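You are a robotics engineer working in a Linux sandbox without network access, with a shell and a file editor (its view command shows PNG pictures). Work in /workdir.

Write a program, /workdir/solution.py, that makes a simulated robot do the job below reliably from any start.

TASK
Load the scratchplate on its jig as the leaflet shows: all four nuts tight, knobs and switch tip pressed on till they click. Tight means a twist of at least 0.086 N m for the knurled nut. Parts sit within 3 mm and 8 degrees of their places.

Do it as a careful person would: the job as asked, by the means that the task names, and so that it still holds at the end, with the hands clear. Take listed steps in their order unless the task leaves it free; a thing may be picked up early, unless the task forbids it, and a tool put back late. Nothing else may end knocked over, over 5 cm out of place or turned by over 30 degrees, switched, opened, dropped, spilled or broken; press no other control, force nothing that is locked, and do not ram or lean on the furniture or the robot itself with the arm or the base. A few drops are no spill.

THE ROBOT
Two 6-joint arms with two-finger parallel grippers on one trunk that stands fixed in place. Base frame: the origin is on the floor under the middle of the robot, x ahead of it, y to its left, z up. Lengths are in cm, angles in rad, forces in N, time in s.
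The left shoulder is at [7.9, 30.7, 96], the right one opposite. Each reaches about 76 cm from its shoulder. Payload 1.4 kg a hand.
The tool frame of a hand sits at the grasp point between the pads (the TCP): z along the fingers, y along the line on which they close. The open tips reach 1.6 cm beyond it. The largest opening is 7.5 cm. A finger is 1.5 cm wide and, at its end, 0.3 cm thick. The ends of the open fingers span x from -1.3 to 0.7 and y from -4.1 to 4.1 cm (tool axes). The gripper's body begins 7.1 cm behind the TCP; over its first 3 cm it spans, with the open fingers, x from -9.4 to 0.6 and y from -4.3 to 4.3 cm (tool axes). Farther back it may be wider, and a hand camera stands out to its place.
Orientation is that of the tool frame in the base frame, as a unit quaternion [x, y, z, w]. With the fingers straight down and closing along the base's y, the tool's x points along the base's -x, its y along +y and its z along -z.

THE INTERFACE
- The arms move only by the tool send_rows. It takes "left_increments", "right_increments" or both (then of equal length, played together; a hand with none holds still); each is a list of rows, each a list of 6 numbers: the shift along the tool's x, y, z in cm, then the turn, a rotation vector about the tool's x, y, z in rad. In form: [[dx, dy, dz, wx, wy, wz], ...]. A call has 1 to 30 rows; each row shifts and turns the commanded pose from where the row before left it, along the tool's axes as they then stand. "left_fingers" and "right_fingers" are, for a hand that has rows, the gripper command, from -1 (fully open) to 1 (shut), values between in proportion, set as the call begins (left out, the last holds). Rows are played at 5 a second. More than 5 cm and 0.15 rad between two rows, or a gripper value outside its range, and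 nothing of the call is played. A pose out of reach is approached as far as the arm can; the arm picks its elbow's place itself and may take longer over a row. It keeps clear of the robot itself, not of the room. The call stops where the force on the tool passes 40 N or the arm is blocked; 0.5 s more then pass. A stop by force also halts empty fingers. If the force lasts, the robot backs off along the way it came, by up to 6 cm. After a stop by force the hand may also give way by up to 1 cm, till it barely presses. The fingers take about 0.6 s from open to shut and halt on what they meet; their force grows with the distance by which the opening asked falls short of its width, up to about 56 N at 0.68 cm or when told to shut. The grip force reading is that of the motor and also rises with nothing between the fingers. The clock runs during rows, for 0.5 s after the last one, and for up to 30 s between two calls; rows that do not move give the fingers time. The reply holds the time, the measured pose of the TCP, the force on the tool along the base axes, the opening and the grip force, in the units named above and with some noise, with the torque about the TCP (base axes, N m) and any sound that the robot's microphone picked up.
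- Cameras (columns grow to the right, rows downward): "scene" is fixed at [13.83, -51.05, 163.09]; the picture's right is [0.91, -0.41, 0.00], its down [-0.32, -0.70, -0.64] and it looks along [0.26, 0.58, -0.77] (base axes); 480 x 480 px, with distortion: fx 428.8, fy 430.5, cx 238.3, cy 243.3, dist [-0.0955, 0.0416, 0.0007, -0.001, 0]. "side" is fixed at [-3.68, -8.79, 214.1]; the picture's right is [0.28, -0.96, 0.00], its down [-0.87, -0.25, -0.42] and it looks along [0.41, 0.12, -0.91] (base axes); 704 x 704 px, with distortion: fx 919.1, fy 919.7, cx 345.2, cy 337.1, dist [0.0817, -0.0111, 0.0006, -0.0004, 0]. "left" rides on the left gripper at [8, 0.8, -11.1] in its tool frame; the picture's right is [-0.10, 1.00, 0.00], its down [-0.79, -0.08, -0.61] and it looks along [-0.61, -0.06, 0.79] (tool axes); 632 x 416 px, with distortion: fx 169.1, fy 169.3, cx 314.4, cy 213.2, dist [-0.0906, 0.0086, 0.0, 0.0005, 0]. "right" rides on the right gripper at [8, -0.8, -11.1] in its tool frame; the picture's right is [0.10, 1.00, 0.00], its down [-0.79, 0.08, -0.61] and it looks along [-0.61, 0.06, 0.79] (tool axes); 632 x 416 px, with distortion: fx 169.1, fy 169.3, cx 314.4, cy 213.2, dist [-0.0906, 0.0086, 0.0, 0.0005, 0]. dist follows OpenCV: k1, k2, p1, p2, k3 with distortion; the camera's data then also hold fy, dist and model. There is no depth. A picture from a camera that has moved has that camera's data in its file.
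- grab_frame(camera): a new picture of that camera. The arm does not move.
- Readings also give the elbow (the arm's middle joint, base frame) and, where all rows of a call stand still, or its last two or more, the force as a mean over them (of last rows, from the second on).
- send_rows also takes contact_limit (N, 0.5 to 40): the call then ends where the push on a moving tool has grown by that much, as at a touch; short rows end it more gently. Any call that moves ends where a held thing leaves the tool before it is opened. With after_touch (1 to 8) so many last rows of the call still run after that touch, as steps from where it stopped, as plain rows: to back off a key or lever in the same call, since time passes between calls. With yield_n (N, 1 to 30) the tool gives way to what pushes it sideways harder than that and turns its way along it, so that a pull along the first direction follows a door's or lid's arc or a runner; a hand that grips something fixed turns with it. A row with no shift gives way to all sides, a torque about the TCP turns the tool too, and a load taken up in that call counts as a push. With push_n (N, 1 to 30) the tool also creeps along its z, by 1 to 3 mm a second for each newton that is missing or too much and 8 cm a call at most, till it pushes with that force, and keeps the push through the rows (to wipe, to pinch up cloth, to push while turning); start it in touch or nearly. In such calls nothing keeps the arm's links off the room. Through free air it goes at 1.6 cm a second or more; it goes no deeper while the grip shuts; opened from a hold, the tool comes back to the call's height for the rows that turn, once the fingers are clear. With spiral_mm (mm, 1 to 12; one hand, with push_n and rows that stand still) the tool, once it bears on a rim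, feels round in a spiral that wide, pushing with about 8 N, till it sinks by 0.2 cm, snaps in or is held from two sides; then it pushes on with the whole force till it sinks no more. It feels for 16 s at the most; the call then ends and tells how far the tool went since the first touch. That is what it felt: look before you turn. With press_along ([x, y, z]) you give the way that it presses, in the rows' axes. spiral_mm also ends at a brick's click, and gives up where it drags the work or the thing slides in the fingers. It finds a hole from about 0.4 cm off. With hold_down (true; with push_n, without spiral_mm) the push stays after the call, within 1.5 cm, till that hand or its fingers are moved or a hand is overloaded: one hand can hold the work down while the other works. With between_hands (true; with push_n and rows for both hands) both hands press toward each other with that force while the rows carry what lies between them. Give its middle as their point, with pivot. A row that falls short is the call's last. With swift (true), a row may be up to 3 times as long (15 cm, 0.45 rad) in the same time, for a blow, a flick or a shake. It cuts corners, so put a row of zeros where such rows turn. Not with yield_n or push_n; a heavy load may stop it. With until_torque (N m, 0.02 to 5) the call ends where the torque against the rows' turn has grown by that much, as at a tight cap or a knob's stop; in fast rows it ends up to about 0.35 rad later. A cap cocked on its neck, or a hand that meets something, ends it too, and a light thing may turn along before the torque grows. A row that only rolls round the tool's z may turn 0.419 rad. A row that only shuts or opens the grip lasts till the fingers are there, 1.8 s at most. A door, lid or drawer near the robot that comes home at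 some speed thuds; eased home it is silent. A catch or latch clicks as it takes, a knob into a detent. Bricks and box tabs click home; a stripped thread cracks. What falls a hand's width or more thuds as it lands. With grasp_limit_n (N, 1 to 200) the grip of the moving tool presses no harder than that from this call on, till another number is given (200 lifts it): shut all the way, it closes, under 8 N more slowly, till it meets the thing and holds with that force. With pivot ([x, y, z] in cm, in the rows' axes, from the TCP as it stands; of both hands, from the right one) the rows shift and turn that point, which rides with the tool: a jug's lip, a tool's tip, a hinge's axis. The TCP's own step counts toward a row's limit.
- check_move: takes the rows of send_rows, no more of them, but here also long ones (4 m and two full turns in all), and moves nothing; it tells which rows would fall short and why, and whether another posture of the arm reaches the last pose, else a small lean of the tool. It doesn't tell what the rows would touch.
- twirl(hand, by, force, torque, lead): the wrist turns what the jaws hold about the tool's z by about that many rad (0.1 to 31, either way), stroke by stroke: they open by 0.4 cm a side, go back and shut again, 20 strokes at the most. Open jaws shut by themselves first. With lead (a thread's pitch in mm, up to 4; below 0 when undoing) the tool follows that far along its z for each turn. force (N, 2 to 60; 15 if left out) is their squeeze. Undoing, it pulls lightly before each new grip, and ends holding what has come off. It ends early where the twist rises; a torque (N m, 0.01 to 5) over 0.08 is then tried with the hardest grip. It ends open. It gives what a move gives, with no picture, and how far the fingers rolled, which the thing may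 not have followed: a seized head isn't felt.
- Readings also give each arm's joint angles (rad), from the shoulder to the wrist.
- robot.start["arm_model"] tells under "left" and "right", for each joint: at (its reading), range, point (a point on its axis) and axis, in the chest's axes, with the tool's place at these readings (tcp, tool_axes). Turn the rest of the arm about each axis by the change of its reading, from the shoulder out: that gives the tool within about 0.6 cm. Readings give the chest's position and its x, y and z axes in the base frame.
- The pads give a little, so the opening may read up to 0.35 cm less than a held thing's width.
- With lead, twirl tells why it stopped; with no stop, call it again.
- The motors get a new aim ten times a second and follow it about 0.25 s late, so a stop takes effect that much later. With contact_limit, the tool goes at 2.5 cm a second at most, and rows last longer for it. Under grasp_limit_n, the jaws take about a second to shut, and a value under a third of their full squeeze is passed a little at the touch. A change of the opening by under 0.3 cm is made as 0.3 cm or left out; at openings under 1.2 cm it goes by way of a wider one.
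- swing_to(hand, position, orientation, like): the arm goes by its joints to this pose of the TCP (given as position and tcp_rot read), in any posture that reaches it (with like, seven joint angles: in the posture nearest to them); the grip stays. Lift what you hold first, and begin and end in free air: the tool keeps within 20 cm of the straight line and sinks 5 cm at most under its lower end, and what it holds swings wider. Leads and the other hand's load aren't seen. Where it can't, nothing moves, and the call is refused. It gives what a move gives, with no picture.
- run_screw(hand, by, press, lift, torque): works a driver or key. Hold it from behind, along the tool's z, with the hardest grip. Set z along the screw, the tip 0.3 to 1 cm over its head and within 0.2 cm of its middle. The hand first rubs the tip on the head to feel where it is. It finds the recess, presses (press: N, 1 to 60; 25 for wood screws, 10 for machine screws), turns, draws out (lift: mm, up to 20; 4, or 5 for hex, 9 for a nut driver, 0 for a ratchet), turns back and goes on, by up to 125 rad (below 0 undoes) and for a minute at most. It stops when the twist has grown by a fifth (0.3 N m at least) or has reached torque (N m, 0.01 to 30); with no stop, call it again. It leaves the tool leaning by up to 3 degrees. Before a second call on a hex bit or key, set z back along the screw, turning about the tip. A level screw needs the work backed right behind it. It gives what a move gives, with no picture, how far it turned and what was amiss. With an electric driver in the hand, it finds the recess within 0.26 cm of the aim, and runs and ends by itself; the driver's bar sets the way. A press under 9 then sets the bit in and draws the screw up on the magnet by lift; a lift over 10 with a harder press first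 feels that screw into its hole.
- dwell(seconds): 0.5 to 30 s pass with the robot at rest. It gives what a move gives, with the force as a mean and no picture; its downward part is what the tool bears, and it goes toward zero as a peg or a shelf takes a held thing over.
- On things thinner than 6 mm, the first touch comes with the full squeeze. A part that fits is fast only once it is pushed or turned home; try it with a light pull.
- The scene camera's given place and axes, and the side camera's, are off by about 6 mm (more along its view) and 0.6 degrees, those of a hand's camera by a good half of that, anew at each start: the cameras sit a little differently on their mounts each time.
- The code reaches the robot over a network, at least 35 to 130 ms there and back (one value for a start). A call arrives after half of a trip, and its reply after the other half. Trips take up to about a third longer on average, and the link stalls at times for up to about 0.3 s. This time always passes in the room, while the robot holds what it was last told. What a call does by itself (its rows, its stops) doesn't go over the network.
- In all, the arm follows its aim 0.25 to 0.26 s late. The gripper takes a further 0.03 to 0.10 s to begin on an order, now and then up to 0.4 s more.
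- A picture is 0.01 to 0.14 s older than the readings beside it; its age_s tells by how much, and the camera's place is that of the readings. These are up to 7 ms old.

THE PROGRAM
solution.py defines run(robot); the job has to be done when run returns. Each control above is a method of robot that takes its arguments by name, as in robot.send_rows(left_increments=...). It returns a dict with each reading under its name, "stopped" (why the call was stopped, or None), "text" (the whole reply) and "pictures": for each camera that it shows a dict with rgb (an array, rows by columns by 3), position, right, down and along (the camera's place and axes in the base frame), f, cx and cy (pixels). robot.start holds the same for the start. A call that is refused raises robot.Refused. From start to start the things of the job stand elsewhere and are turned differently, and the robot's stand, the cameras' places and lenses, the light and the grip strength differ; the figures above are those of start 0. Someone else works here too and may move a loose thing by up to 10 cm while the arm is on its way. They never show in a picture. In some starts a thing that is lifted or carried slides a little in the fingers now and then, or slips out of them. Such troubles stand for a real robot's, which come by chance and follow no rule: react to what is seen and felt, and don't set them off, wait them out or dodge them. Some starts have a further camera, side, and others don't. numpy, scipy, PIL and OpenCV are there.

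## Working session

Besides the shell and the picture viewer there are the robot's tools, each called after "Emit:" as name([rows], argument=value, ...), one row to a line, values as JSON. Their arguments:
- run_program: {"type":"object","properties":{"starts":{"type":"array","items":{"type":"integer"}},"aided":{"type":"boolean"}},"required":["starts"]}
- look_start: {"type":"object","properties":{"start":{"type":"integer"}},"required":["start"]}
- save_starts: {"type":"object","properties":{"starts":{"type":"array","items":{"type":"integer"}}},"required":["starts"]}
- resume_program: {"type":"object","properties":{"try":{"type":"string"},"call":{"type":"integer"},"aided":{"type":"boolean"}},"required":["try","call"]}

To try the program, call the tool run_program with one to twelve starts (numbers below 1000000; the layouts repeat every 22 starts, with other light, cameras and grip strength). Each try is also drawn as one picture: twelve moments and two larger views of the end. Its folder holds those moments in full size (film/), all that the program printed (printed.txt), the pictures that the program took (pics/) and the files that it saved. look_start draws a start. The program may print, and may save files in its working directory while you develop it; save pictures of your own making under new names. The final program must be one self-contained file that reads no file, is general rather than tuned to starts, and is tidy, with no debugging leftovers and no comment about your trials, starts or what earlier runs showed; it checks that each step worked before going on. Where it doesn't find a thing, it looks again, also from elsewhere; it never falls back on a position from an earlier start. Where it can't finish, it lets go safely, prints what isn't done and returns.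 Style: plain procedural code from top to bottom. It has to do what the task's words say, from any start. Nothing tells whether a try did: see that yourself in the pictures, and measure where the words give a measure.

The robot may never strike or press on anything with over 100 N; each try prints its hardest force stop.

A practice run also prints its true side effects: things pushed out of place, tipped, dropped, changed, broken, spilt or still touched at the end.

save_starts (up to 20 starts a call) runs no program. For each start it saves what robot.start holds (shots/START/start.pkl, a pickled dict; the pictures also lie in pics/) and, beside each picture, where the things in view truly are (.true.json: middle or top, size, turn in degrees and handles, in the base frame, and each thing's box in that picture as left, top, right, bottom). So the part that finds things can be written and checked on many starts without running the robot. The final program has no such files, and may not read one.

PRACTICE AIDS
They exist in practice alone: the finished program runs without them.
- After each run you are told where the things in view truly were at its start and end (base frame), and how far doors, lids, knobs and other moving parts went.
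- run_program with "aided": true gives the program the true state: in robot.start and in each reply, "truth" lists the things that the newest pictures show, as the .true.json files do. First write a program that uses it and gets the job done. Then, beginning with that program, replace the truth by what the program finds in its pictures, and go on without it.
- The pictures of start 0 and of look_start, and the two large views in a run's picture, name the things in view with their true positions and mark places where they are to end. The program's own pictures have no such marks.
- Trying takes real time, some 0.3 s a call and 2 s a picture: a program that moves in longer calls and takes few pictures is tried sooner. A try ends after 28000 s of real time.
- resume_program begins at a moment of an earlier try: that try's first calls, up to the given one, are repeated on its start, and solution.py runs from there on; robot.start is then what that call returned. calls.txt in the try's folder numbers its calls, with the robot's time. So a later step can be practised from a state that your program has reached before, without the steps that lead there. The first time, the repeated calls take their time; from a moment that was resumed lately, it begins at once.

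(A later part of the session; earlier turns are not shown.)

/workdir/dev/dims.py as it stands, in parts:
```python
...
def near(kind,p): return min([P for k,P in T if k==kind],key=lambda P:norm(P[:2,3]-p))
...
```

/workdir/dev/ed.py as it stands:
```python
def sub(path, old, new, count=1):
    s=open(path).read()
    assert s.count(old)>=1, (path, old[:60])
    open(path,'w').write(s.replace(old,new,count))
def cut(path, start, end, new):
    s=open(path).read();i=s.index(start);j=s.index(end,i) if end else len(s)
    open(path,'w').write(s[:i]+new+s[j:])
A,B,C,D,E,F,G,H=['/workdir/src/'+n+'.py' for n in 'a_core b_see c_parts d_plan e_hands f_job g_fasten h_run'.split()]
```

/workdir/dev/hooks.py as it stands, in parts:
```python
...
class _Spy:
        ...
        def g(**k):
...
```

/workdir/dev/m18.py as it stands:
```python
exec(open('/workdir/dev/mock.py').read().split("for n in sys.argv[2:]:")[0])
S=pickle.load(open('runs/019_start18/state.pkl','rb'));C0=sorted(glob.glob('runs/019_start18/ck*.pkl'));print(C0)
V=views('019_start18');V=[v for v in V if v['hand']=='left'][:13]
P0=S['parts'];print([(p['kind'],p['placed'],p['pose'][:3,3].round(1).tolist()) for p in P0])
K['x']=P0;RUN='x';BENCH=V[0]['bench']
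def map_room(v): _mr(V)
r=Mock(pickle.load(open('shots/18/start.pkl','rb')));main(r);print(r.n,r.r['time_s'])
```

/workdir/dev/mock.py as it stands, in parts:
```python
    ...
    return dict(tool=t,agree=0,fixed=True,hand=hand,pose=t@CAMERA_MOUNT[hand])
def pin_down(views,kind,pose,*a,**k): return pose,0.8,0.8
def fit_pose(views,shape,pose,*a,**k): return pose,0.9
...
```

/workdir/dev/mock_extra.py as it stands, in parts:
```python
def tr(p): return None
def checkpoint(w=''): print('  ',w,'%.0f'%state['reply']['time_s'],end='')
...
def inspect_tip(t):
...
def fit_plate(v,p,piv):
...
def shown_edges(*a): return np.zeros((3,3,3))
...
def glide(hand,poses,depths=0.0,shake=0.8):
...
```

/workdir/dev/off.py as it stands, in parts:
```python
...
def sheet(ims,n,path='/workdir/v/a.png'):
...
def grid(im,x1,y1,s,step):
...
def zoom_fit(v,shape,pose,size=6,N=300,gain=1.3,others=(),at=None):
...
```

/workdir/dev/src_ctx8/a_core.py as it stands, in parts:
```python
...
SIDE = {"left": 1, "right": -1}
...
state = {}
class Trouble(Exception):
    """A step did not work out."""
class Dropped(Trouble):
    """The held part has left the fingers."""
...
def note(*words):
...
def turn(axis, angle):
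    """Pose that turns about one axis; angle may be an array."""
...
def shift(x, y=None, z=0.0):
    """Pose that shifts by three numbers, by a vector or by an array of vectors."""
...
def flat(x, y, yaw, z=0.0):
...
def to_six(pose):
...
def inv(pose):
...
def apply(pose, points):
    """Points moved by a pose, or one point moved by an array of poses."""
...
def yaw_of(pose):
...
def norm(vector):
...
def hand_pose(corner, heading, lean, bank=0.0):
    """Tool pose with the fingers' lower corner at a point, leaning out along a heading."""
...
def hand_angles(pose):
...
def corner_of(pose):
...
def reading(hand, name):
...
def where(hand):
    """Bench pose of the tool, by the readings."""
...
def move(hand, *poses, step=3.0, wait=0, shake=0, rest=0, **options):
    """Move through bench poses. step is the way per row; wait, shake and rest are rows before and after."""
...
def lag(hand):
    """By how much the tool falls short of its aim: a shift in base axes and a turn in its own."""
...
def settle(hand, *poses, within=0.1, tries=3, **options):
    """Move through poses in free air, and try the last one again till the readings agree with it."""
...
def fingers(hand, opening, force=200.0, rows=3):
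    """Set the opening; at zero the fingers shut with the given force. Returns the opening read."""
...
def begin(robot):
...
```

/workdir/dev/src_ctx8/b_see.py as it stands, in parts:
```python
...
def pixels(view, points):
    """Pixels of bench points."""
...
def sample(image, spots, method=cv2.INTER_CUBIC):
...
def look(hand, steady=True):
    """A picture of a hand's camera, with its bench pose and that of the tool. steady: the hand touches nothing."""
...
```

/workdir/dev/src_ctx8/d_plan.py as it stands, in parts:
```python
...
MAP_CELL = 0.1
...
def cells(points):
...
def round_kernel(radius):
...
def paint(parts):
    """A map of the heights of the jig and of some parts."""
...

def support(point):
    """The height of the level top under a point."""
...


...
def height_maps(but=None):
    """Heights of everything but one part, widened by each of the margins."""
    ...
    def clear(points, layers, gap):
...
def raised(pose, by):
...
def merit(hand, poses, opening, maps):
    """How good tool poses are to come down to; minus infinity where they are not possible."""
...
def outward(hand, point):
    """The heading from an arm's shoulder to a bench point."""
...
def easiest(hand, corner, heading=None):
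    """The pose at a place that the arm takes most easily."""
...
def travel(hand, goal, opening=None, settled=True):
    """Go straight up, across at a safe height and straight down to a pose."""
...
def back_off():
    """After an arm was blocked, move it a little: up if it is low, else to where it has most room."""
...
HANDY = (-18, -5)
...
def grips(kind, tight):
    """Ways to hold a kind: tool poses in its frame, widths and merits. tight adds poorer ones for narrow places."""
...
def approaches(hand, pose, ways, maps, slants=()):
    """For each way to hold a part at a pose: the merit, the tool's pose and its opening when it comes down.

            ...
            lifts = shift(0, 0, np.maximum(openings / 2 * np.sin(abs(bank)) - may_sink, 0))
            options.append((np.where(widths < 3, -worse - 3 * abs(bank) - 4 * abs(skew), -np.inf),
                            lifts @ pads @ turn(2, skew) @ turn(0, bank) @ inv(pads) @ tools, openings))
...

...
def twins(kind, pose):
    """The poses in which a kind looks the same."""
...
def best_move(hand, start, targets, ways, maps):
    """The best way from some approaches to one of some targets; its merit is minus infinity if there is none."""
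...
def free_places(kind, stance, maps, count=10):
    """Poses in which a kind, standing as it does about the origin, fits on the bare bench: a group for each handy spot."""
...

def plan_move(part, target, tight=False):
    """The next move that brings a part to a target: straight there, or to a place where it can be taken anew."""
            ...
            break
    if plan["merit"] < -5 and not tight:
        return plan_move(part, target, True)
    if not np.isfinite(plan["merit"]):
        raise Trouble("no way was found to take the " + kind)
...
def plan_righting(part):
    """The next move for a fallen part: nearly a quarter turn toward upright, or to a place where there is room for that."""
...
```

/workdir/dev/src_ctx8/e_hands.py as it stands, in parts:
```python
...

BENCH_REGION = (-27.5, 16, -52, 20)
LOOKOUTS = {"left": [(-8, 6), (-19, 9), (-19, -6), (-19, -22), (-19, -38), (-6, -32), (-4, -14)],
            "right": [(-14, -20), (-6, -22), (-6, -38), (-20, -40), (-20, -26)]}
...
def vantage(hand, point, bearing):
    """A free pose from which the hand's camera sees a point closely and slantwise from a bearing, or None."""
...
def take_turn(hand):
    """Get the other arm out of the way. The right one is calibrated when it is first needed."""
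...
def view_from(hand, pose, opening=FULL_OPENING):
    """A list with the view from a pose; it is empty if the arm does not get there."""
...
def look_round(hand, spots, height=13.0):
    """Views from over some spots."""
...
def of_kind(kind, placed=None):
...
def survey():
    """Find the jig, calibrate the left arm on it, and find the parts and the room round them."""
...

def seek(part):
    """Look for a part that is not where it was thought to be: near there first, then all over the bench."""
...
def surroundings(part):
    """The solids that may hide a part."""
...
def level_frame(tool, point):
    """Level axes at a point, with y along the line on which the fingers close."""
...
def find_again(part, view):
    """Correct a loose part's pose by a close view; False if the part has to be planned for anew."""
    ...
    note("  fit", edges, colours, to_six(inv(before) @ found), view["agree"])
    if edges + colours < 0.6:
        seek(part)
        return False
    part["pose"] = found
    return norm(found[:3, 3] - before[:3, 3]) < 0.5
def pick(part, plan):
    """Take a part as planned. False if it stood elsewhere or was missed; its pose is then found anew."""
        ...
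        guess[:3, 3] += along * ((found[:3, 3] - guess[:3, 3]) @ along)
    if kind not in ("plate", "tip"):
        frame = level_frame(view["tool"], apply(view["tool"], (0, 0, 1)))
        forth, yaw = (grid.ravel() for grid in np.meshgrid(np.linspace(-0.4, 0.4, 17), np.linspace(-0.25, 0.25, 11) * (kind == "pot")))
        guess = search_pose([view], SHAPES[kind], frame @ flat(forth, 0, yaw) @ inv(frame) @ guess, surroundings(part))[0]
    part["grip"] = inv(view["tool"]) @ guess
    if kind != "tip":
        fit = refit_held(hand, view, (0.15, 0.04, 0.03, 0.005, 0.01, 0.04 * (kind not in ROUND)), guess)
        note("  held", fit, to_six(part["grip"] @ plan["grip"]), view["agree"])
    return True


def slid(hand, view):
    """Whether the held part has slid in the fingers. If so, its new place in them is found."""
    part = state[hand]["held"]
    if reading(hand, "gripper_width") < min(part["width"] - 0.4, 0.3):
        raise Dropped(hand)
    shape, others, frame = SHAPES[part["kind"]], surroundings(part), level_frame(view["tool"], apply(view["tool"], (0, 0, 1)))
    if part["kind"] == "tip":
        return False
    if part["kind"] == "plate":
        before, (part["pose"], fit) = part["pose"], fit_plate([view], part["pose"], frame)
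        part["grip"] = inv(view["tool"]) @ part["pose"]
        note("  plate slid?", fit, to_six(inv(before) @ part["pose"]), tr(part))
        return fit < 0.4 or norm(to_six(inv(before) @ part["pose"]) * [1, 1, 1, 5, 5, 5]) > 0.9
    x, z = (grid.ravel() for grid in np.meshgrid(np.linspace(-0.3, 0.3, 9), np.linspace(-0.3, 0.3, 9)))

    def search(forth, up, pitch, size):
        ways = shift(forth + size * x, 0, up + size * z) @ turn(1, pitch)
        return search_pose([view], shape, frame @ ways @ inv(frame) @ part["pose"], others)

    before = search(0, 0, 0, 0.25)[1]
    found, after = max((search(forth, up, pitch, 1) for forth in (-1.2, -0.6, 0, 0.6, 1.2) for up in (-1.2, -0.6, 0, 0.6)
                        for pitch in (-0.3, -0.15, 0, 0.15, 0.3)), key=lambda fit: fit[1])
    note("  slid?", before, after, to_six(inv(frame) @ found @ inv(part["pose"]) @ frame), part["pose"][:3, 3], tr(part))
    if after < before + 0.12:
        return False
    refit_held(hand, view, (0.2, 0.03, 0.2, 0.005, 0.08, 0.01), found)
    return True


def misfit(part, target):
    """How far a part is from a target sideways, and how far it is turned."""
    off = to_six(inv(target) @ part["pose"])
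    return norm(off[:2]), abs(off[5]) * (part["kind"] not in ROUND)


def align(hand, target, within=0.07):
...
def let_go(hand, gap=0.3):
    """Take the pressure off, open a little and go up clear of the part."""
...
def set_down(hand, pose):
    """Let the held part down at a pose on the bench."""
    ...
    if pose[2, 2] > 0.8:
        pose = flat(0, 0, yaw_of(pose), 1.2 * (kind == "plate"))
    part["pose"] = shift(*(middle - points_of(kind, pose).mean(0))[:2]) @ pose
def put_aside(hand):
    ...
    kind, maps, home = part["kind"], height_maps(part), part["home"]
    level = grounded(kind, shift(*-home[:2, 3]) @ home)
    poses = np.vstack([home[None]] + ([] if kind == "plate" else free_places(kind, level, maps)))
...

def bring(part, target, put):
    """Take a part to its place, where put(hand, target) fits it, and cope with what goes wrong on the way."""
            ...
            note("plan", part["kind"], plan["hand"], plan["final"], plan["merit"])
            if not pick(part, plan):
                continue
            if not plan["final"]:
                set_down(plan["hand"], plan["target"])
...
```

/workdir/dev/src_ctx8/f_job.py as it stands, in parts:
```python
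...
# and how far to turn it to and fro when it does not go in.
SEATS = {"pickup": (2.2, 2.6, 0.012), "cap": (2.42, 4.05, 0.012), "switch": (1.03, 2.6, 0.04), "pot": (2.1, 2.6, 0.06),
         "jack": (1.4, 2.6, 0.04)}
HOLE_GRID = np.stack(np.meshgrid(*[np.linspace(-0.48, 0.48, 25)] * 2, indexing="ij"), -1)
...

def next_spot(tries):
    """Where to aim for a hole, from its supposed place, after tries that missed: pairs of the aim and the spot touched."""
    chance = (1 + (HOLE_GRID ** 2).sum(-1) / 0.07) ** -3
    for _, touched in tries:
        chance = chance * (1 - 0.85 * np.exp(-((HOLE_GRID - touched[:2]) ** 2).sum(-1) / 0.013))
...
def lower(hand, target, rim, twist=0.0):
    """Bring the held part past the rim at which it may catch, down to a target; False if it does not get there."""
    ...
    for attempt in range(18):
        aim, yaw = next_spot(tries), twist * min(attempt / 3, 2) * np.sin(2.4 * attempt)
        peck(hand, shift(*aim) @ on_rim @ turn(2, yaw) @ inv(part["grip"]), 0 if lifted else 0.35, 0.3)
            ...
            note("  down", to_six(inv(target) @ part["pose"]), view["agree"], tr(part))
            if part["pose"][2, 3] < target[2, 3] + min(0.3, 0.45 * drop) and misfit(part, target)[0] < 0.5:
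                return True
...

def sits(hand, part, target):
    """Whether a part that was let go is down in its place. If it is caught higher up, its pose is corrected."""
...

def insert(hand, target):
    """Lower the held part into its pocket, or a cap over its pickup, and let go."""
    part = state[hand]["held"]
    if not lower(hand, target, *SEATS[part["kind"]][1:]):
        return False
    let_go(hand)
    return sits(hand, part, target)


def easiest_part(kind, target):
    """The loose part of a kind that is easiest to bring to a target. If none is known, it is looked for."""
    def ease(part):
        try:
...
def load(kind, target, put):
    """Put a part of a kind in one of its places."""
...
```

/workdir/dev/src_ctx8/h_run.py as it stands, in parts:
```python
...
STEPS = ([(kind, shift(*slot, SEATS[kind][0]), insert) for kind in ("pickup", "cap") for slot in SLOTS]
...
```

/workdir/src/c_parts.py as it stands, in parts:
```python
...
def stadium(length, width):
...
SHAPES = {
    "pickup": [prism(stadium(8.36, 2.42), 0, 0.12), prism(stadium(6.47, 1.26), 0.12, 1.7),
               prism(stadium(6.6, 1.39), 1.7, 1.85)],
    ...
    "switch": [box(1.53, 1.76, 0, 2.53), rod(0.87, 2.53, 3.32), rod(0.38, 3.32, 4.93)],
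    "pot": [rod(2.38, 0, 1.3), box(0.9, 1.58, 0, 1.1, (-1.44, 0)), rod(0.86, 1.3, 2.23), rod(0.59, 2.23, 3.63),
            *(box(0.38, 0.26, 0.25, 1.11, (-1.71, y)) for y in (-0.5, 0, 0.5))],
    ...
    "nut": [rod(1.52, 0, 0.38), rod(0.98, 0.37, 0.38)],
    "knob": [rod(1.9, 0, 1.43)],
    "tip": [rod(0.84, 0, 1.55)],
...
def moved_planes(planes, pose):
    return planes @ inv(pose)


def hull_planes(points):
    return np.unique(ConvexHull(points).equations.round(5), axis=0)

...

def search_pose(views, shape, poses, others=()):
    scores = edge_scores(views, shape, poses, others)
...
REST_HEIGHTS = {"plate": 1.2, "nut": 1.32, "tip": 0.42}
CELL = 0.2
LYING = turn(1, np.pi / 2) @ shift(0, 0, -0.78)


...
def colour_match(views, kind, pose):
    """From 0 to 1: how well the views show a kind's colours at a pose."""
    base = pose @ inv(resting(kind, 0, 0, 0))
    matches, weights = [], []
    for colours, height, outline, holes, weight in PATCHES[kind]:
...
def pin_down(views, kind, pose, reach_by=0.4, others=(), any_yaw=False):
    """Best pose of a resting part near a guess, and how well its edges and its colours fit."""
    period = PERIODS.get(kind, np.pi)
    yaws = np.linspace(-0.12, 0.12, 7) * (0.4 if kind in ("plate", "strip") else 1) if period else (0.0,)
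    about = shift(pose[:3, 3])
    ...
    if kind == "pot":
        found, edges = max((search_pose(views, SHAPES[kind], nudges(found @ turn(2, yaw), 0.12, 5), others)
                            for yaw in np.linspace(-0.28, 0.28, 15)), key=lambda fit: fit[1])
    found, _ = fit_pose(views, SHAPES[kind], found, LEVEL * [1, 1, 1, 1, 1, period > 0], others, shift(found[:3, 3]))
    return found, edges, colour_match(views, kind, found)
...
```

View /workdir/v/a.png

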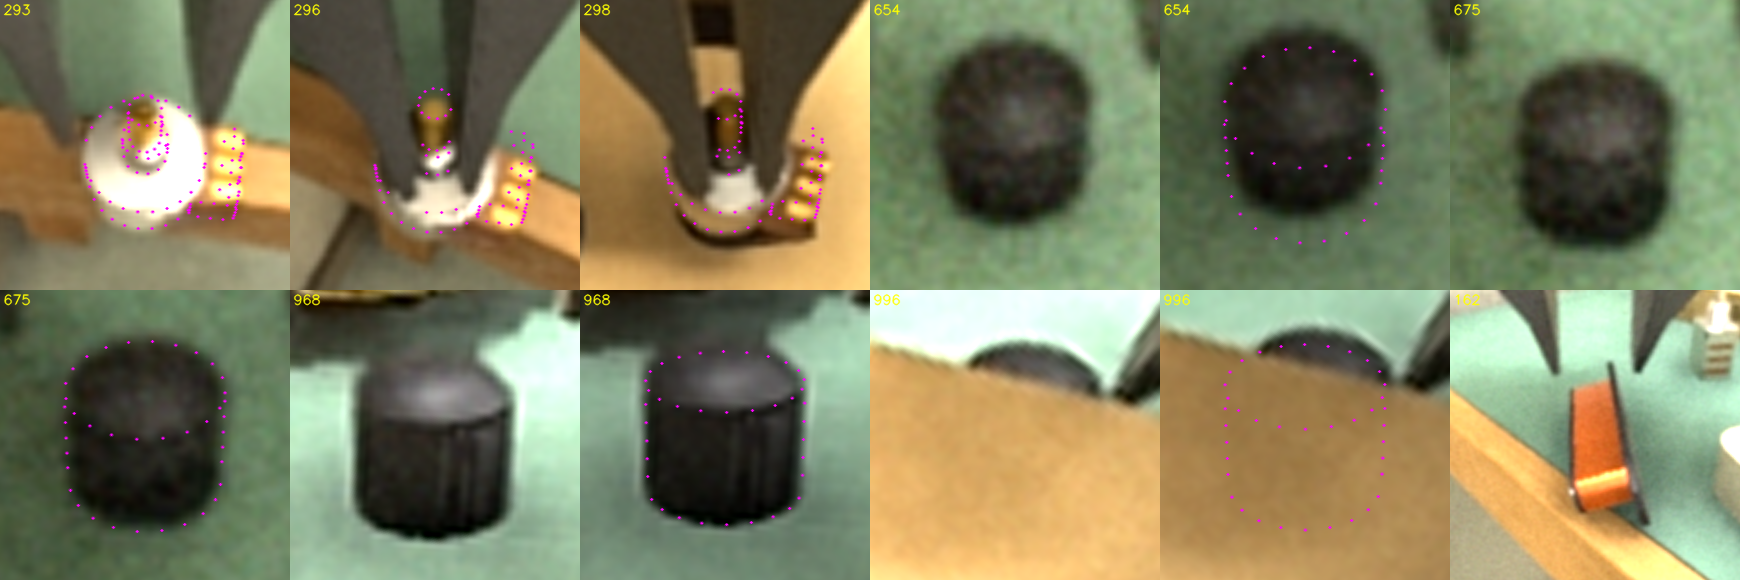

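```bash
cd /workdir; cat > /tmp/e2.py <<'E'
exec(open('/workdir/dev/ed.py').read())
# shapes
cut(C,'    "pickup": [prism(stadium(8.36','    "cap":','''    "pickup": [prism(stadium(8.36, 2.42), 0, 0.17), prism(stadium(6.47, 1.26), 0.17, 1.75),
               prism(stadium(6.6, 1.39), 1.75, 1.9)],
''')
cut(C,'    "pot": [rod(2.38','    "jack":','''    "pot": [rod(2.38, 0, 1.37), box(0.9, 1.58, 0, 1.16, (-1.44, 0)), rod(0.86, 1.37, 2.29), rod(0.59, 2.29, 3.68),
            *(box(0.38, 0.26, 0.3, 1.17, (-1.71, y)) for y in (-0.5, 0, 0.5))],
''')
sub(C,'"knob": [rod(1.9, 0, 1.43)]','"knob": [rod(1.9, 0, 1.49)]')
cut(C,'''        found, edges = max((search_pose(views, SHAPES[kind], nudges(found @ turn(2, yaw), 0.12''','    found, _ = fit_pose(views, SHAPES[kind], found, LEVEL','''        fits = [search_pose(views, SHAPES[kind], nudges(found @ turn(2, yaw), 0.12, 5), others)
                for yaw in np.linspace(-0.28, 0.28, 15)]
        found, edges = max(fits, key=lambda fit: fit[1] - 0.25 * (not any_yaw) * abs(yaw_of(inv(pose) @ fit[0])))
''')
sub(C,'def search_pose(','''def grain_round(view, poses, points):
    """The direction of the picture's edges at and round a thing's points, for each of its poses."""
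    around = 1.2 * np.array([(0, 0), (1, 0), (-1, 0), (0, 1), (0, -1)])
    return sample(contrast(view)[1], spots_at(view, poses, points)[:, :, None] + around, cv2.INTER_LINEAR)


def search_pose(''')
# seats, lower, insert
sub(F,'"cap": (2.42, 4.05, 0.012)','"cap": (2.47, 4.1, 0.012)')
sub(F,'"pot": (2.1, 2.6, 0.06)','"pot": (2.12, 2.6, 0.06)')
cut(F,'def sits(','def easiest_part(','''def insert(hand, target):
    """Lower the held part into its pocket, or a cap over its pickup, and let go."""
    part = state[hand]["held"]
    if not lower(hand, target, *SEATS[part["kind"]][1:]):
        return False
    let_go(hand)
    part["pose"] = target
    note("  seated", tr(part))
    return True


''')
sub(F,'min(0.3, 0.45 * drop)','min(0.32, 0.62 * drop)')
cut(F,'def next_spot(','    for _, touched in tries:','''def next_spot(tries, heading=0.0):
    """Where to aim for a hole, from its supposed place, after tries that missed: pairs of the aim and the spot touched.

    The place is least sure along the heading, which is the way that the camera looks."""
    chance = (1 + ((HOLE_GRID @ turn(2, heading)[:2, :2]) ** 2 / (0.11, 0.055)).sum(-1)) ** -3
''')
sub(F,'''        aim, yaw = next_spot(tries), twist''','''        aim, yaw = next_spot(tries, hand_angles(state[hand]["aim"])[0]), twist''')
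# pick
cut(E,'''    if kind not in ("plate", "tip"):
        frame''','''    part["grip"] = inv(view["tool"]) @ guess''','')
sub(E,'''        note("  held", fit, to_six(part["grip"] @ plan["grip"]), view["agree"])
    return True
''','''        note("  held", fit, to_six(part["grip"] @ plan["grip"]), view["agree"])
    carry(hand, view["tool"])
    points = shown_edges(view, SHAPES[kind], part["pose"], surroundings(part))[:, 0]
    part["looks"] = (points, grain_round(view, part["pose"][None], points)) if len(points) > 10 else None
    return True


def familiarity(view, part, poses):
    """For each of some poses: how much a view shows the held part there as it looked when it was taken."""
    if part["looks"] is None:
        return np.zeros(len(poses))
    points, grain = part["looks"]
    return (grain_round(view, poses, points) * grain).sum((1, 2, 3)) / ((grain ** 2).sum() + 1)
''')
cut(E,'def slid(','def misfit(','''def slid(hand, view):
    """Find the held part's place in the fingers anew; True if it has slid too far to be put in like that."""
    part = state[hand]["held"]
    if reading(hand, "gripper_width") < min(part["width"] - 0.4, 0.3):
        raise Dropped(hand)
    shape, others, frame = SHAPES[part["kind"]], surroundings(part), level_frame(view["tool"], apply(view["tool"], (0, 0, 1)))
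    if part["kind"] == "plate":
        before, (part["pose"], fit) = part["pose"], fit_plate([view], part["pose"], frame)
        part["grip"] = inv(view["tool"]) @ part["pose"]
        note("  plate slid?", fit, to_six(inv(before) @ part["pose"]), tr(part))
        return fit < 0.4 or norm(to_six(inv(before) @ part["pose"]) * [1, 1, 1, 5, 5, 5]) > 0.9
    sinkings = np.arange(0, 0.6, 0.04)
    scores = familiarity(view, part, raised(part["pose"], -sinkings))
    if scores.max() > max(0.6, scores[0] + 0.03):
        part["pose"] = raised(part["pose"], -sinkings[np.argmax(scores)])
        part["grip"] = inv(view["tool"]) @ part["pose"]
    x, z = (grid.ravel() for grid in np.meshgrid(np.linspace(-0.24, 0.24, 5), np.linspace(-0.24, 0.24, 5)))

    def search(forth, up, pitch):
        poses = frame @ shift(forth + x, 0, up + z) @ turn(1, pitch) @ inv(frame) @ part["pose"]
        scores = (familiarity(view, part, poses) + (part["kind"] != "tip") * edge_scores([view], shape, poses, others)
                  - 0.12 * abs(forth + x) - 0.04 * abs(up + z) - 0.2 * abs(pitch))
        return poses[np.argmax(scores)], scores.max()

    before = search(0, 0, 0)[1]
    found, after = max((search(forth, up, pitch) for forth in (-1.2, -0.6, 0, 0.6, 1.2) for up in (-1.2, -0.6, 0, 0.6)
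                        for pitch in (-0.45, -0.3, -0.18, -0.09, 0, 0.09, 0.18, 0.3, 0.45)), key=lambda fit: fit[1])
    note("  slid?", scores[0], scores.max(), sinkings[np.argmax(scores)], before, after, to_six(inv(frame) @ found @ inv(part["pose"]) @ frame)[::2], part["pose"][:3, 3], tr(part))
    if after < before + 0.18:
        return False
    part.update(pose=found, grip=inv(view["tool"]) @ found)
    return True


''')
sub(E,'''        pose = flat(0, 0, yaw_of(pose), 1.2 * (kind == "plate"))''','''        pose = flat(0, 0, yaw_of(pose), REST_HEIGHTS[kind] if kind == "plate" else support(middle))''')
sub(E,'''    level = grounded(kind, shift(*-home[:2, 3]) @ home)''','''    level = grounded(kind, shift(*-home[:2, 3]) @ home, 0.3 * (kind == "nut"))''')
sub(E,'''def bring(''','''def drag(part, plan):
    """Set the shut fingers on a part's top, drag it over the bench as planned, and look where it has got to."""
    hand, way = plan["hand"], plan["drag"]
    take_turn(hand)
    travel(hand, raised(part["pose"] @ plan["approach"], 1.3), 0.0)
    note("drag", part["kind"], hand, hand_angles(state[hand]["aim"]), way, tr(part))
    if find_again(part, look(hand)):
        tool, part["drags"] = part["pose"] @ plan["approach"], part.get("drags", 0) + 1
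        settle(hand, raised(tool, 0.6), within=0.08)
        shares = np.r_[0, 0, 0, np.linspace(0, 1, int(norm(way) / 0.25))]
        glide(hand, shift(np.outer(shares, way)) @ tool, np.minimum(0.15 * np.arange(len(shares)), 0.2 + 0.2 * part["drags"]), 0.5)
        note("  dragged", lag(hand)[:3])
        move(hand, raised(state[hand]["aim"], 2.0), step=0.6)
        part["pose"] = shift(way) @ part["pose"]
        seek(part)
        note("  now", part["pose"][:3, 3], tr(part))


def bring(''')
sub(E,'''            if not pick(part, plan):
                continue
            if not plan["final"]:''','''            if "drag" in plan:
                drag(part, plan)
            elif not pick(part, plan):
                continue
            elif not plan["final"]:''')
# planner
sub(D,'-worse - 3 * abs(bank) - 4 * abs(skew)','-worse - 18 * bank ** 2 - 4 * abs(skew)')
sub(D,'''def plan_move(''','''def plan_drag(part, targets, ways, maps):
    """The best way to drag a flat-topped part with the fingertips to where it is easier to take."""
    pose, base, top = part["pose"], bodies(part["kind"])[0], bodies(part["kind"])[-1]
    free = (maps[0] == 0).astype(np.uint8)
    room = (cv2.distanceTransform(free, cv2.DIST_L2, 3) - cv2.distanceTransform(1 - free, cv2.DIST_L2, 3)) * MAP_CELL
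    outline = apply(pose, base["rim"][:, 0])
    spots = apply(pose, (top["rim"][:, 0] - 0.3 * top["rim"][:, 2])[::2] + [0, 0, top["top"]])
    index, heading, lean = (grid.ravel() for grid in np.meshgrid(
        np.arange(len(spots)), np.arange(-1.2, 1.21, 0.2), np.arange(0.1, 0.95, 0.1)))
    tools = {hand: hand_pose(spots[index], outward(hand, pose[:3, 3]) + heading, lean) for hand in SIDE}
    starts = {hand: merit(hand, tools[hand], 0.0, maps) - lean - (hand == "right") for hand in SIDE}
    best = dict(merit=-np.inf)
    for length in (3, 5.5, 8):
        for angle in np.pi + np.arange(-7, 9) * np.pi / 8:
            way = np.array([np.cos(angle), np.sin(angle), 0])
            gaps = room[cells(outline + np.linspace(0, length, 12)[:, None, None] * way)].min(1)
            if gaps.min() < min(gaps[0], 0.5) - 0.1 or not state["bare"][cells(pose[:3, 3] + length * way)]:
                continue
            ahead = apply(inv(pose), spots + 1.3 * way)
            steady = (ahead @ base["planes"][:-2, :3].T + base["planes"][:-2, 3]).max(1) < 0
            for hand in SIDE:
                scores = np.where(steady[index], starts[hand], -np.inf)
                likely = np.argsort(-scores)[:150]
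                scores = np.min([scores[likely]] + [merit(hand, shift(share * length * way) @ tools[hand][likely], 0.0, maps)
                                                    for share in (0.33, 0.67, 1)], 0) - 1.5 - 0.1 * length
                if scores.max() > best["merit"]:
                    start = approaches("left", shift(length * way) @ pose, ways, maps)
                    onward = max(best_move("left", start, targets, ways, maps)["merit"], (start[0] + ways[2]).max() - 2, -7)
                    if 0.5 * scores.max() + onward > best["merit"]:
                        best = dict(merit=0.5 * scores.max() + onward, hand=hand, drag=length * way, final=False,
                                    approach=inv(pose) @ tools[hand][likely[np.argmax(scores)]])
    return best


def plan_move(''')
sub(D,'''    if plan["merit"] < -5 and not tight:
        return plan_move(part, target, True)
''','''    if plan["merit"] < -3.2 and not tight and kind in ("pickup", "cap", "knob") and part.get("drags", 0) < 3:
        plan = max(plan, plan_drag(part, targets, ways, maps), key=lambda option: option["merit"])
    if plan["merit"] < -5 and not tight:
        plan = max(plan, plan_move(part, target, True), key=lambda option: option["merit"])
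    if not np.isfinite(plan["merit"]) and not tight:
        raise Trouble("no way was found to take the " + kind)
    return plan
''')
sub(D,'''    return plan
    if not np.isfinite(plan["merit"]):
        raise Trouble("no way was found to take the " + kind)
    return plan
''','''    return plan
''')
E
python3 /tmp/e2.py; cat dev/mock_extra.py; cat > dev/w10.py <<'E'
exec(open('dev/off.py').read())
import time
def ck(run,c):
    state.clear();state.update(pickle.load(open(f'runs/{run}/ck{c}.pkl','rb')))
for run,c,kind,tg in (('023_start48',993,'knob',STEPS[-1][1]),('023_start50',192,'cap',STEPS[5][1]),('023_start64',242,'pickup',STEPS[2][1]),('023_start44',154,'cap',STEPS[5][1])):
    ck(run,c)
    part=max(of_kind(kind,False),key=lambda p:p['pose'][0,3]);t=time.time();p=plan_move(part,tg)
    print(run,part['pose'][:2,3],round(yaw_of(part['pose']),2),round(p['merit'],2),p['hand'],p.get('drag'),p['approach'][:3,3]*0+corner_of(p['approach']),hand_angles(part['pose']@p['approach']),round(time.time()-t,1))
E
python3 dev/w10.py
```

```text
def tr(p): return None
def checkpoint(w=''): print('  ',w,'%.0f'%state['reply']['time_s'],end='')
def fit_tip(v,p): return p,0.1
def end_darkness(v,p): return (0.0,1) if v['pose'][:3,3]@p[:3,2]>p[:3,3]@p[:3,2] else (1.2,-1)
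_it=inspect_tip
def inspect_tip(t):
    if os.environ.get('FLIP') and not state.get('flipped'): state['flipped']=1;t['pose']=t['pose']@shift(0,0,1.56)@turn(0,np.pi)
    _it(t)
def fit_plate(v,p,piv):
    return (p if state['left']['held'] or state['right']['held'] or not state.setdefault('nrub',0) else shift(0,0,3.6)),0.7
_rub=knead
def knead(*a): state['nrub']=1;return _rub(*a)
def shown_edges(*a): return np.zeros((3,3,3))
_sw=swing
def swing(hand,*a,**k):
    state['mock_width']=1.5;x=_sw(hand,*a,**k)
    if 'until_torque' in k: state['reply']['stopped']='torque'
    return x
_gl=glide
def glide(hand,poses,depths=0.0,shake=0.8):
    x=_gl(hand,poses if np.max(depths)!=0.3 else list(poses)+[raised(poses[-1],-0.2)],0.0,shake)
    if np.max(depths)>1: state['heard'].append('snap')
    return x
def add_missing(*a,**k):
    state['parts']=copy.deepcopy(K[RUN])
    for p in state['parts']:
        p['views']=[]
        if p['kind']=='nut': p['pose'][2,3]=1.32
        if p['kind']=='tip': p['pose'][2,3]=0.42
    return True
if 'main' not in globals(): main=run
023_start48 [  3.526 -14.817] -0.0 -1.91 left [-2.772 -1.148  0.   ] [0.451 0.451 1.49 ] [ 0.069  0.9   -0.   ] 0.6
023_start50 [  5.598 -15.397] 2.75 -2.82 left [-2.772 -1.148  0.   ] [ 0.587 -0.62   1.82 ] [-0.323  0.8    0.   ] 0.8
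023_start64 [-11.589  16.241] 2.96 -2.37 left [-3.889 -3.889  0.   ] [-2.987  0.06   1.9  ] [1.495 0.7   0.   ] 1.6
023_start44 [-10.367  -8.485] 1.7 -1.93 left [-1.148  2.772  0.   ] [-3.    0.43  1.82] [-1.328  0.1    0.   ] 2.9
```

```bash
cd /workdir; cat > /tmp/e3.py <<'E'
exec(open('/workdir/dev/ed.py').read())
sub(C,'''def pin_down(''','''# The colours of each kind's solids, and how it may lie when it has fallen: its tilt and its turn about its own axis.
COATS = {"pickup": ("black", "coil shell amber", "black steel"), "cap": ("cream",), "switch": ("steel",) * 3,
         "pot": ("steel", "coil amber", "steel", "brass amber"), "jack": ("black", "steel"), "knob": ("black",), "nut": ("brass",)}
SIDEWAYS = [(np.pi / 2, 0), (np.pi / 2, np.pi / 2)]
FALLEN = {"pickup": [(1.85, 0), (np.pi, 0)], "cap": [(np.pi / 2, 0)], "switch": SIDEWAYS, "jack": SIDEWAYS,
          "pot": [(tilt, k * np.pi / 4) for tilt in (np.pi / 2, 1.94) for k in range(8)], "knob": [(np.pi / 2, 0)], "nut": []}


def coat_scores(views, kind, poses, others=()):
    """From 0 to 1: how well the colours in the views fit each of many poses, all near the middle one."""
    middle, total, count = poses[len(poses) // 2], np.zeros(len(poses)), 0
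    hiding = list(others) + solids([dict(kind=kind, pose=middle)])
    for solid, colours in zip(SHAPES[kind], COATS[kind]):
        rim, low, high = solid["rim"][::2, 0], solid["bottom"], solid["top"]
        inner = rim.mean(0) + 0.6 * (rim - rim.mean(0))
        points = np.vstack([inner + [0, 0, z] for z in (low, high)]
                           + [rim + [0, 0, z] for z in np.linspace(low, high, int((high - low) / 0.4) + 2)[1:-1]] + [rim[:0]])
        for view in views:
            shown = shown_edges(view, points[:, None], middle, hiding)[:, 0]
            if len(shown):
                if colours not in view:
                    view[colours] = likeness(tints(view), colours)
                total += sample(view[colours], spots_at(view, poses, shown), cv2.INTER_LINEAR).sum(1)
                count += len(shown)
    return total / (count + 5)


def centre_of(kind, pose):
    points = points_of(kind, np.eye(4))
    return apply(pose, (points.min(0) + points.max(0)) / 2)


def fit_stance(views, kind, point, others):
    """The best of all the ways in which a kind can rest near a point: its pose, and how well edges and colours fit."""
    def best(poses):
        scores = edge_scores(views, SHAPES[kind], poses, others) + coat_scores(views, kind, poses, others)
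        return poses[np.argmax(scores)], float(scores.max())

    def refined(pose):
        pose = best(nudges(pose, 0.24, 7, np.linspace(-0.16, 0.16, 9)))[0]
        level, tipped = (best(fit_pose(views, SHAPES[kind], pose, spread, others, shift(centre_of(kind, pose)), spans)[0][None])
                         for spread, spans in ((LEVEL, (2, 1.5)), (np.array([0.3, 0.3, 0.3, 0.2, 0.2, 0.1]), (4, 3, 2, 1.5))))
        return tipped if tipped[1] > level[1] + 0.12 else level

    fits = []
    for tilt, spin in [(0, 0)] + FALLEN[kind]:
        stance = turn(0, tilt) @ turn(2, spin) @ shift(-centre_of(kind, np.eye(4)))
        period = 2 * np.pi if np.sin(tilt) > 0.1 else PERIODS.get(kind, np.pi)
        fits += [best(nudges(flat(*point[:2], yaw) @ grounded(kind, stance, support(point)), 1.2, 13))
                 for yaw in np.arange(0, max(period - 0.01, 0.01), np.pi / 10)]
    return max((refined(pose) for pose, _ in sorted(fits, key=lambda fit: -fit[1])[:6]), key=lambda fit: fit[1])


def blots(views, kind, count):
    """The points of the bench whose colours look most like a kind and where no known part is."""
    xs, ys = np.arange(*BENCH_REGION[:2], CELL), np.arange(*BENCH_REGION[2:], CELL)
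    index = cells(np.stack(np.meshgrid(xs, ys, indexing="ij"), -1))
    tops = level_tops()
    known = cv2.dilate(paint(state["parts"]) - tops, round_kernel(0.3))[index] > 0
    layer = colour_layer(views, " ".join(COATS[kind]), tops[index] + 0.8, xs, ys)
    size = np.ptp(points_of(kind, np.eye(4)), axis=0).max() ** 0.5 / CELL
    scores = cv2.GaussianBlur(layer * ~known, (0, 0), 0.35 * size) - cv2.GaussianBlur(layer * ~known, (0, 0), 1.2 * size)
    points = []
    for _ in range(count):
        i, j = np.unravel_index(np.argmax(scores), scores.shape)
        points.append(np.array([xs[i], ys[j], tops[index][i, j] + 0.8]))
        scores[max(0, i - 8):i + 9, max(0, j - 8):j + 9] = -9
    return points


def pin_down(''')
sub(C,'''    period = PERIODS.get(kind, np.pi)
    yaws = np.linspace(-0.12''','''    period = PERIODS.get(kind, np.pi) if abs(pose[2, 2]) > 0.8 else 2 * np.pi
    yaws = np.linspace(-0.12''')
sub(C,'''    base = pose @ inv(resting(kind, 0, 0, 0))
''','''    if kind in COATS and pose[2, 2] < 0.8:
        return float(coat_scores(views, kind, pose[None])[0])
    base = shift(pose[:3, 3]) @ turn(2, yaw_of(pose @ inv(resting(kind, 0, 0, 0)))) if 0 else pose @ inv(resting(kind, 0, 0, 0))
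''')
sub(C,'shift(pose[:3, 3]) @ turn(2, yaw_of(pose @ inv(resting(kind, 0, 0, 0)))) if 0 else ','')
sub(C,'CELL = 0.2\n','CELL = 0.2\nBENCH_REGION = (-27.5, 16, -52, 20)\n')
sub(E,'BENCH_REGION = (-27.5, 16, -52, 20)\n','')
cut(D,'def support(','def map_room(','''def level_tops():
    """A map of the heights of what a part can lie on."""
    return paint([part for part in state["parts"] if part["kind"] in ("plate", "strip")])


def support(point):
    return float(level_tops()[cells(np.asarray(point))])


''')
cut(E,'def seek(','def inspect_tip(','''def views_round(point):
    """Close views of a point from two sides."""
    views = []
    for hand in SIDE:
        for aside in (0.8, -0.8, 0.0, 1.5, -1.5, 2.4, -2.4):
            pose = vantage(hand, point, outward(hand, point) + np.pi + aside) if len(views) < 2 else None
            if pose is not None:
                take_turn(hand)
                views += view_from(hand, pose)
    return views


def make_out(part, views, refuted):
    """Find a part in any stance, by some views and by close ones of the likeliest places; False if it is not found."""
    kind, fits = part["kind"], []
    for point in blots(views, kind, 5):
        others = surroundings(dict(pose=shift(point)))
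        pose, fit = fit_stance(nearest_views(views, shift(point), 3), kind, point, others)
        point = centre_of(kind, pose)
        note("  blot", point, fit, pose[2, 2])
        if fit > 0.5 and not any((planes @ [*point, 1]).max() < 0 for planes in others):
            fits.append((fit, pose, point, others))
    for _, pose, point, others in sorted(fits, key=lambda one: -one[0])[:3]:
        if all(norm(point - other) > 1.0 for other in refuted):
            refuted.append(point)
            part["pose"] = pose
            state["parts"].append(part)
            close = views_round(point)
            state["parts"].pop()
            part["pose"], fit = fit_stance(close + nearest_views(views, pose, 3 - len(close)), kind, point, others)
            note("  close", centre_of(kind, part["pose"]), fit, part["pose"][2, 2], len(close), tr(part))
            if fit > 0.75:
                return True
    return False


def seek(part):
    """Look for a part that is not where it was thought to be: near there first, then all over the bench."""
    state["parts"] = [one for one in state["parts"] if one is not part]
    kind, (x, y), views, refuted = part["kind"], part["pose"][:2, 3], [], []
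    for hand, spots, least in (("left", [(x - 6, min(y, 9)), (x - 12, y - 8)], 1.4), ("left", LOOKOUTS["left"], 1.2),
                               ("right", LOOKOUTS["right"], 1.0)):
        views += look_round(hand, spots)
        found = [one for score, one in identify(views, kind, state["parts"], BENCH_REGION)[:1] if score > least] if (
            kind not in COATS or kind == "nut") else []
        if found or kind in COATS and make_out(part, views, refuted):
            part.update(*found, views=[])
            state["parts"].append(part)
            return
    raise Trouble("the %s was not found" % kind)


''')
sub(E,'''    if edges + colours < 0.6:
        seek(part)
        return False
''','''    part["doubted"] = edges + colours < 0.6 and not part.get("doubted")
    if part["doubted"]:
        seek(part)
    if edges + colours < 0.6:
        return not part["doubted"]
''')
sub(E,'''            elif not plan["final"]:
                set_down(plan["hand"], plan["target"])
''','''            elif not plan["final"]:
                set_down(plan["hand"], plan["target"])
                if part["kind"] in COATS and part["home"][2, 2] < 0.8:
                    seek(part)
''')
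E
python3 /tmp/e3.py; cat >> dev/mock_extra.py <<'E'
def seek(part): print('SEEK',end=' ')
def edge_scores(v,s,poses,o=()): return np.zeros(len(poses))
E
cat > dev/x1.py <<'E'

def layout():
    import json,glob
    mine=np.array([t['centre'][:2] for t in state['robot'].start['truth'] if 'coil' in t['name'] or 'cap' in t['name'] or 'jack' in t['name']])
    def d(n):
        T=json.load(open(glob.glob('/workdir/shots/%d/pics/*scene.true.json'%n)[0]));T=T if isinstance(T,list) else T['things']
        P=np.array([t['centre'][:2] for t in T]);return np.linalg.norm(mine[:,None]-P,axis=2).min(1).mean()
    return min(range(22),key=d)
def drop_test(seed,kinds):
    rng=np.random.default_rng(seed);survey()
    for kind in kinds:
        checkpoint('DROPTEST '+kind)
        try:
            part=min([p for p in of_kind(kind,False) if not p.get('used')],key=lambda p:norm(p['pose'][:2,3]-HANDY));part['used']=1
            maps=height_maps(part);ways=grips(kind,False)
            for _ in range(3):
                plan=best_move('left',approaches('left',part['pose'],ways,maps),twins(kind,shift(-14,-4,8)),ways,maps)
                if pick(part,plan): break
            G=free_places(kind,np.eye(4),maps);spot=[g[0][:2,3] for g in G if g[0][0,3]>-20][0]
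            if kind=='nut' and rng.random()<0.5: spot=np.array([-1.5,-9.])
            pose=hand_pose((*spot,7.0 if kind!='nut' else 5),rng.uniform(-0.5,0.5),rng.uniform(0.1,0.5),rng.choice([-1,1])*rng.uniform(0.6,1.0)*(kind!='nut'))
            travel('left',easiest('left',(*spot,9.0)));move('left',pose,rest=3);carry('left',where('left'))
            fingers('left',6.0);state['left']['held']=None;state['parts']=[p for p in state['parts'] if p is not part]
            move('left',easiest('left',(*spot,11.0)),rest=2);look('left');note('FELL',kind,part['pose'][:3,3],tr(part))
            seek(part)
            for _ in range(6):
                note('STANCE',kind,part['pose'][2,2],tr(part))
                if upright(part): break
                plan=plan_righting(part);note('plan',plan['hand'],plan['merit'])
                if pick(part,plan): set_down(plan['hand'],plan['target']);seek(part)
        except Exception as e:
            import traceback;note('FAILED',traceback.format_exc()[-300:])
            if 'dev time' in str(e): raise
            if state['left']['held']: fingers('left',6.0);state['left']['held']=None
            back_off()
_main=main
def main(robot):
    begin(robot);n=layout();note('LAYOUT',n)
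    if n==0: drop_test(0,['cap','knob','pot','pickup','nut','jack','switch','cap','knob','nut'])
    elif n==3: drop_test(1,['knob','cap','switch','jack','nut','pickup','pot','cap','knob','pickup'])
    else: _main(robot)
E
for s in 23 26 28 32 43; do python3 dev/mock.py dev/empty.py $s | tail -c 330; done; python3 dev/m18.py dev/empty.py | tail -c 300
```

```text
== 23 [65. 23.]
   pickup 60   pickup 85   pickup 110   cap 136   cap 164   cap 191   pot 222   pot 293   jack 319   switch 347   plate 428   nut 503   nut 580   nut 658   nut 736   tip 848   knob 878   knob 907The scratchplate is loaded.
   calls 335 pics 147 robot 910s cpu 36s
== 26 [65. 23.]
   pickup 59   pickup 85   pickup 112   cap 143   cap 178   cap 211   pot 237   pot 265   jack 295   switch 326   plate 416   nut 495   nut 572   nut 647   nut 724   tip 829   knob 861SEEK    knob 902The scratchplate is loaded.
   calls 325 pics 140 robot 905s cpu 25s
== 28 [65. 23.]
   pickup 58   pickup 91   pickup 118   cap 149   cap 176SEEK    cap 212   pot 239   pot 267   jack 294   switch 324   plate 414   nut 488   nut 564   nut 639   nut 718   tip 814   knob 846   knob 878The scratchplate is loaded.
   calls 326 pics 145 robot 882s cpu 24s
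== 32 [54. 29.]
   pickup 57   pickup 82   pickup 107   cap 137   cap 165SEEK    cap 209   pot 236   pot 268   jack 295   switch 322   plate 376   nut 452   nut 529   nut 606   nut 681   tip 786   knob 823   knob 860The scratchplate is loaded.
   calls 313 pics 138 robot 865s cpu 36s
== 43 [59. 23.]
   pickup 57   pickup 82   pickup 110   cap 139   cap 168   cap 200   pot 275   pot 334   jack 361   switch 389   plate 442   nut 518   nut 595   nut 673   nut 751   tip 842   knob 873   knob 906The scratchplate is loaded.
   calls 330 pics 142 robot 911s cpu 30s
9.1, -16.6, 0.0]), ('tip', False, [-8.0, -24.4, 0.4])]
   pickup 65   pickup 98   pickup 126   cap 154   cap 180   cap 210   pot 239   pot 265   jack 291   switch 318   plate 371   nut 447   nut 525   nut 602   nut 676   tip 759   knob 799   knob 841The scratchplate is loaded.
308 843.8000000000447
```

```bash
cd /workdir; cat > dev/w11.py <<'E'
exec(open('dev/off.py').read())
import time
run='023_start49';V=views(run,range(101,170));print([v['call'] for v in V][:30])
state.clear();state.update(pickle.load(open(f'runs/{run}/ck93.pkl','rb')))
state['parts']=V[0]['parts'];W=V[:2]
t=time.time()
for point in blots(W,'pickup',5):
    others = surroundings(dict(pose=shift(point)))
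    pose,fit=fit_stance(nearest_views(W,shift(point),3),'pickup',point,others);print(point,centre_of('pickup',pose),round(fit,2),pose[2,2].round(2),round(time.time()-t,1))
v=[v for v in V if v['call']==162];point=np.array([-23.4,1.4,.8])
pose,fit=fit_stance(v+W,'pickup',point,others);print(centre_of('pickup',pose),fit,pose[2,2])
part=dict(kind='pickup',pose=pose,placed=False);state['parts'].append(part)
t=time.time();p=plan_righting(part);print(p['merit'],p['hand'],p['width'],hand_angles(pose@p['approach']),hand_angles(p['target']@p['grip']),p['target'][2,2],time.time()-t)
sheet([zoom_fit(w,SHAPES['pickup'],pose,11,300,1.3) for w in v+W],3)
E
python3 dev/w11.py
```

```text
[104, 107, 110, 113, 116, 119, 122, 125, 128, 133, 136, 139, 142, 145, 148, 151, 154, 157, 162, 168]
[-27.5 -19.8   0.8] [-27.366 -19.195   0.95 ] 0.62 1.0 0.8
[-27.5 -18.    0.8] [-26.301 -18.651   0.854] 0.62 -0.2 1.4
[ -0.9 -26.    2.2] [  0.119 -27.685   2.35 ] 0.82 1.0 1.9
[ 11.3 -37.2   0.8] [  9.74  -36.004   0.95 ] 1.09 1.0 2.3
[-27.5 -21.6   0.8] [-26.157 -21.281   0.948] 0.61 -0.28 3.0
[-23.305   1.343   0.948] 1.0758142607074008 -0.27558954062582725
-2.71671675015744 left 6.469999999998361 [-0.674  0.65   0.   ] [-2.094 -0.65   0.   ] 0.8525249060502431 0.387500524520874
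```

```bash
cd /workdir; cat > /tmp/e4.py <<'E'
exec(open('/workdir/dev/ed.py').read())
cut(C,'def blots(','def pin_down(','''def blots(views, kind, near, count):
    """The points where something new with a kind's colours lies on the bench or the jig; those near a point come first."""
    xs, ys = np.arange(*BENCH_REGION[:2], CELL), np.arange(*BENCH_REGION[2:], CELL)
    grid = np.stack(np.meshgrid(xs, ys, indexing="ij"), -1)
    index, tops = cells(grid), level_tops()
    plate = (paint(of_kind("plate")) > paint([]))[index]
    known = cv2.dilate(paint(state["parts"]) - tops, round_kernel(0.3))[index] > 0
    was_free = (cv2.dilate(np.float32(state["bare"]), round_kernel(1.2)) + tops)[index] > 0
    own, plain, shell = (colour_layer(views, colours, tops[index] + 0.6, xs, ys)
                         for colours in (" ".join(COATS[kind]), "green wood", "shell"))
    layer = own * (1 - np.where(plate, shell, plain)) ** 2 * (was_free & ~known)
    size = np.ptp(points_of(kind, np.eye(4)), axis=0).max() ** 0.5 / CELL
    scores = cv2.GaussianBlur(layer, (0, 0), 0.35 * size) - cv2.GaussianBlur(layer, (0, 0), 1.2 * size)
    scores = scores / (1 + ((grid - near[:2]) ** 2).sum(-1) / 200)
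    points = []
    for _ in range(count):
        i, j = np.unravel_index(np.argmax(scores), scores.shape)
        points.append(np.array([xs[i], ys[j], tops[index][i, j] + 0.8]))
        scores[max(0, i - 8):i + 9, max(0, j - 8):j + 9] = -9
    return points


''')
sub(E,'def make_out(part, views, refuted):','def make_out(part, views, near, refuted):')
sub(E,'blots(views, kind, 5)','blots(views, kind, near, 5)')
sub(E,'make_out(part, views, refuted):\n            part.update','make_out(part, views, (x, y), refuted):\n            part.update')
sub(E,'[(x - 6, min(y, 9)), (x - 12, y - 8)], 1.4)','[(max(x - 6, -24), min(y + 3, 9)), (max(x - 8, -24), y - 8)], 1.4)')
E
python3 /tmp/e4.py; sed -i 's/blots(W,.pickup.,5)/blots(W,"pickup",(-21,4.7),5)/' dev/w11.py; cat >> dev/w11.py <<'E'
for w in v+W:
  for z,name in ((0.9,'coil'),):
    P=apply(pose,[(x,y*0.63,z) for x in np.linspace(-2.5,2.5,9) for y in(-1,1)]);P=P[P[:,2]>1];t=sample(tints(w),pixels(w,P));print(t.mean(0),t.std(0),coat_scores([w],'pickup',pose[None]),edge_scores([w],SHAPES['pickup'],pose[None]))
E
python3 dev/w11.py
```

```text
[104, 107, 110, 113, 116, 119, 122, 125, 128, 133, 136, 139, 142, 145, 148, 151, 154, 157, 162, 168]
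[-22.3   2.6   0.8] [-23.315   1.314   0.948] 0.97 -0.28 1.4
[-22.5  -7.    0.8] [-22.313  -5.392   1.538] 1.05 0.95 2.6
[-21.7  -5.2   0.8] [-22.305  -5.404   1.518] 1.03 0.95 3.7
[-21.9   4.4   0.8] [-23.093   2.24    1.734] 0.82 -0.04 4.9
[-24.1   2.2   0.8] [-23.324   1.323   0.948] 0.97 -0.28 6.0
[-23.315   1.333   0.948] 1.0480133056351586 -0.275589882606556
-2.720582778701019 left 6.469999999997305 [-0.672  0.65   0.   ] [-2.094 -0.65   0.   ] 0.852524720100613 0.410611629486084
[-0.784  0.843 -0.504] [0.127 0.103 0.162] [0.619] [0.61]
[-0.36   0.867 -0.56 ] [0.242 0.031 0.051] [0.404] [0.597]
[-0.55   0.858 -0.546] [0.082 0.112 0.194] [0.446] [0.514]
```

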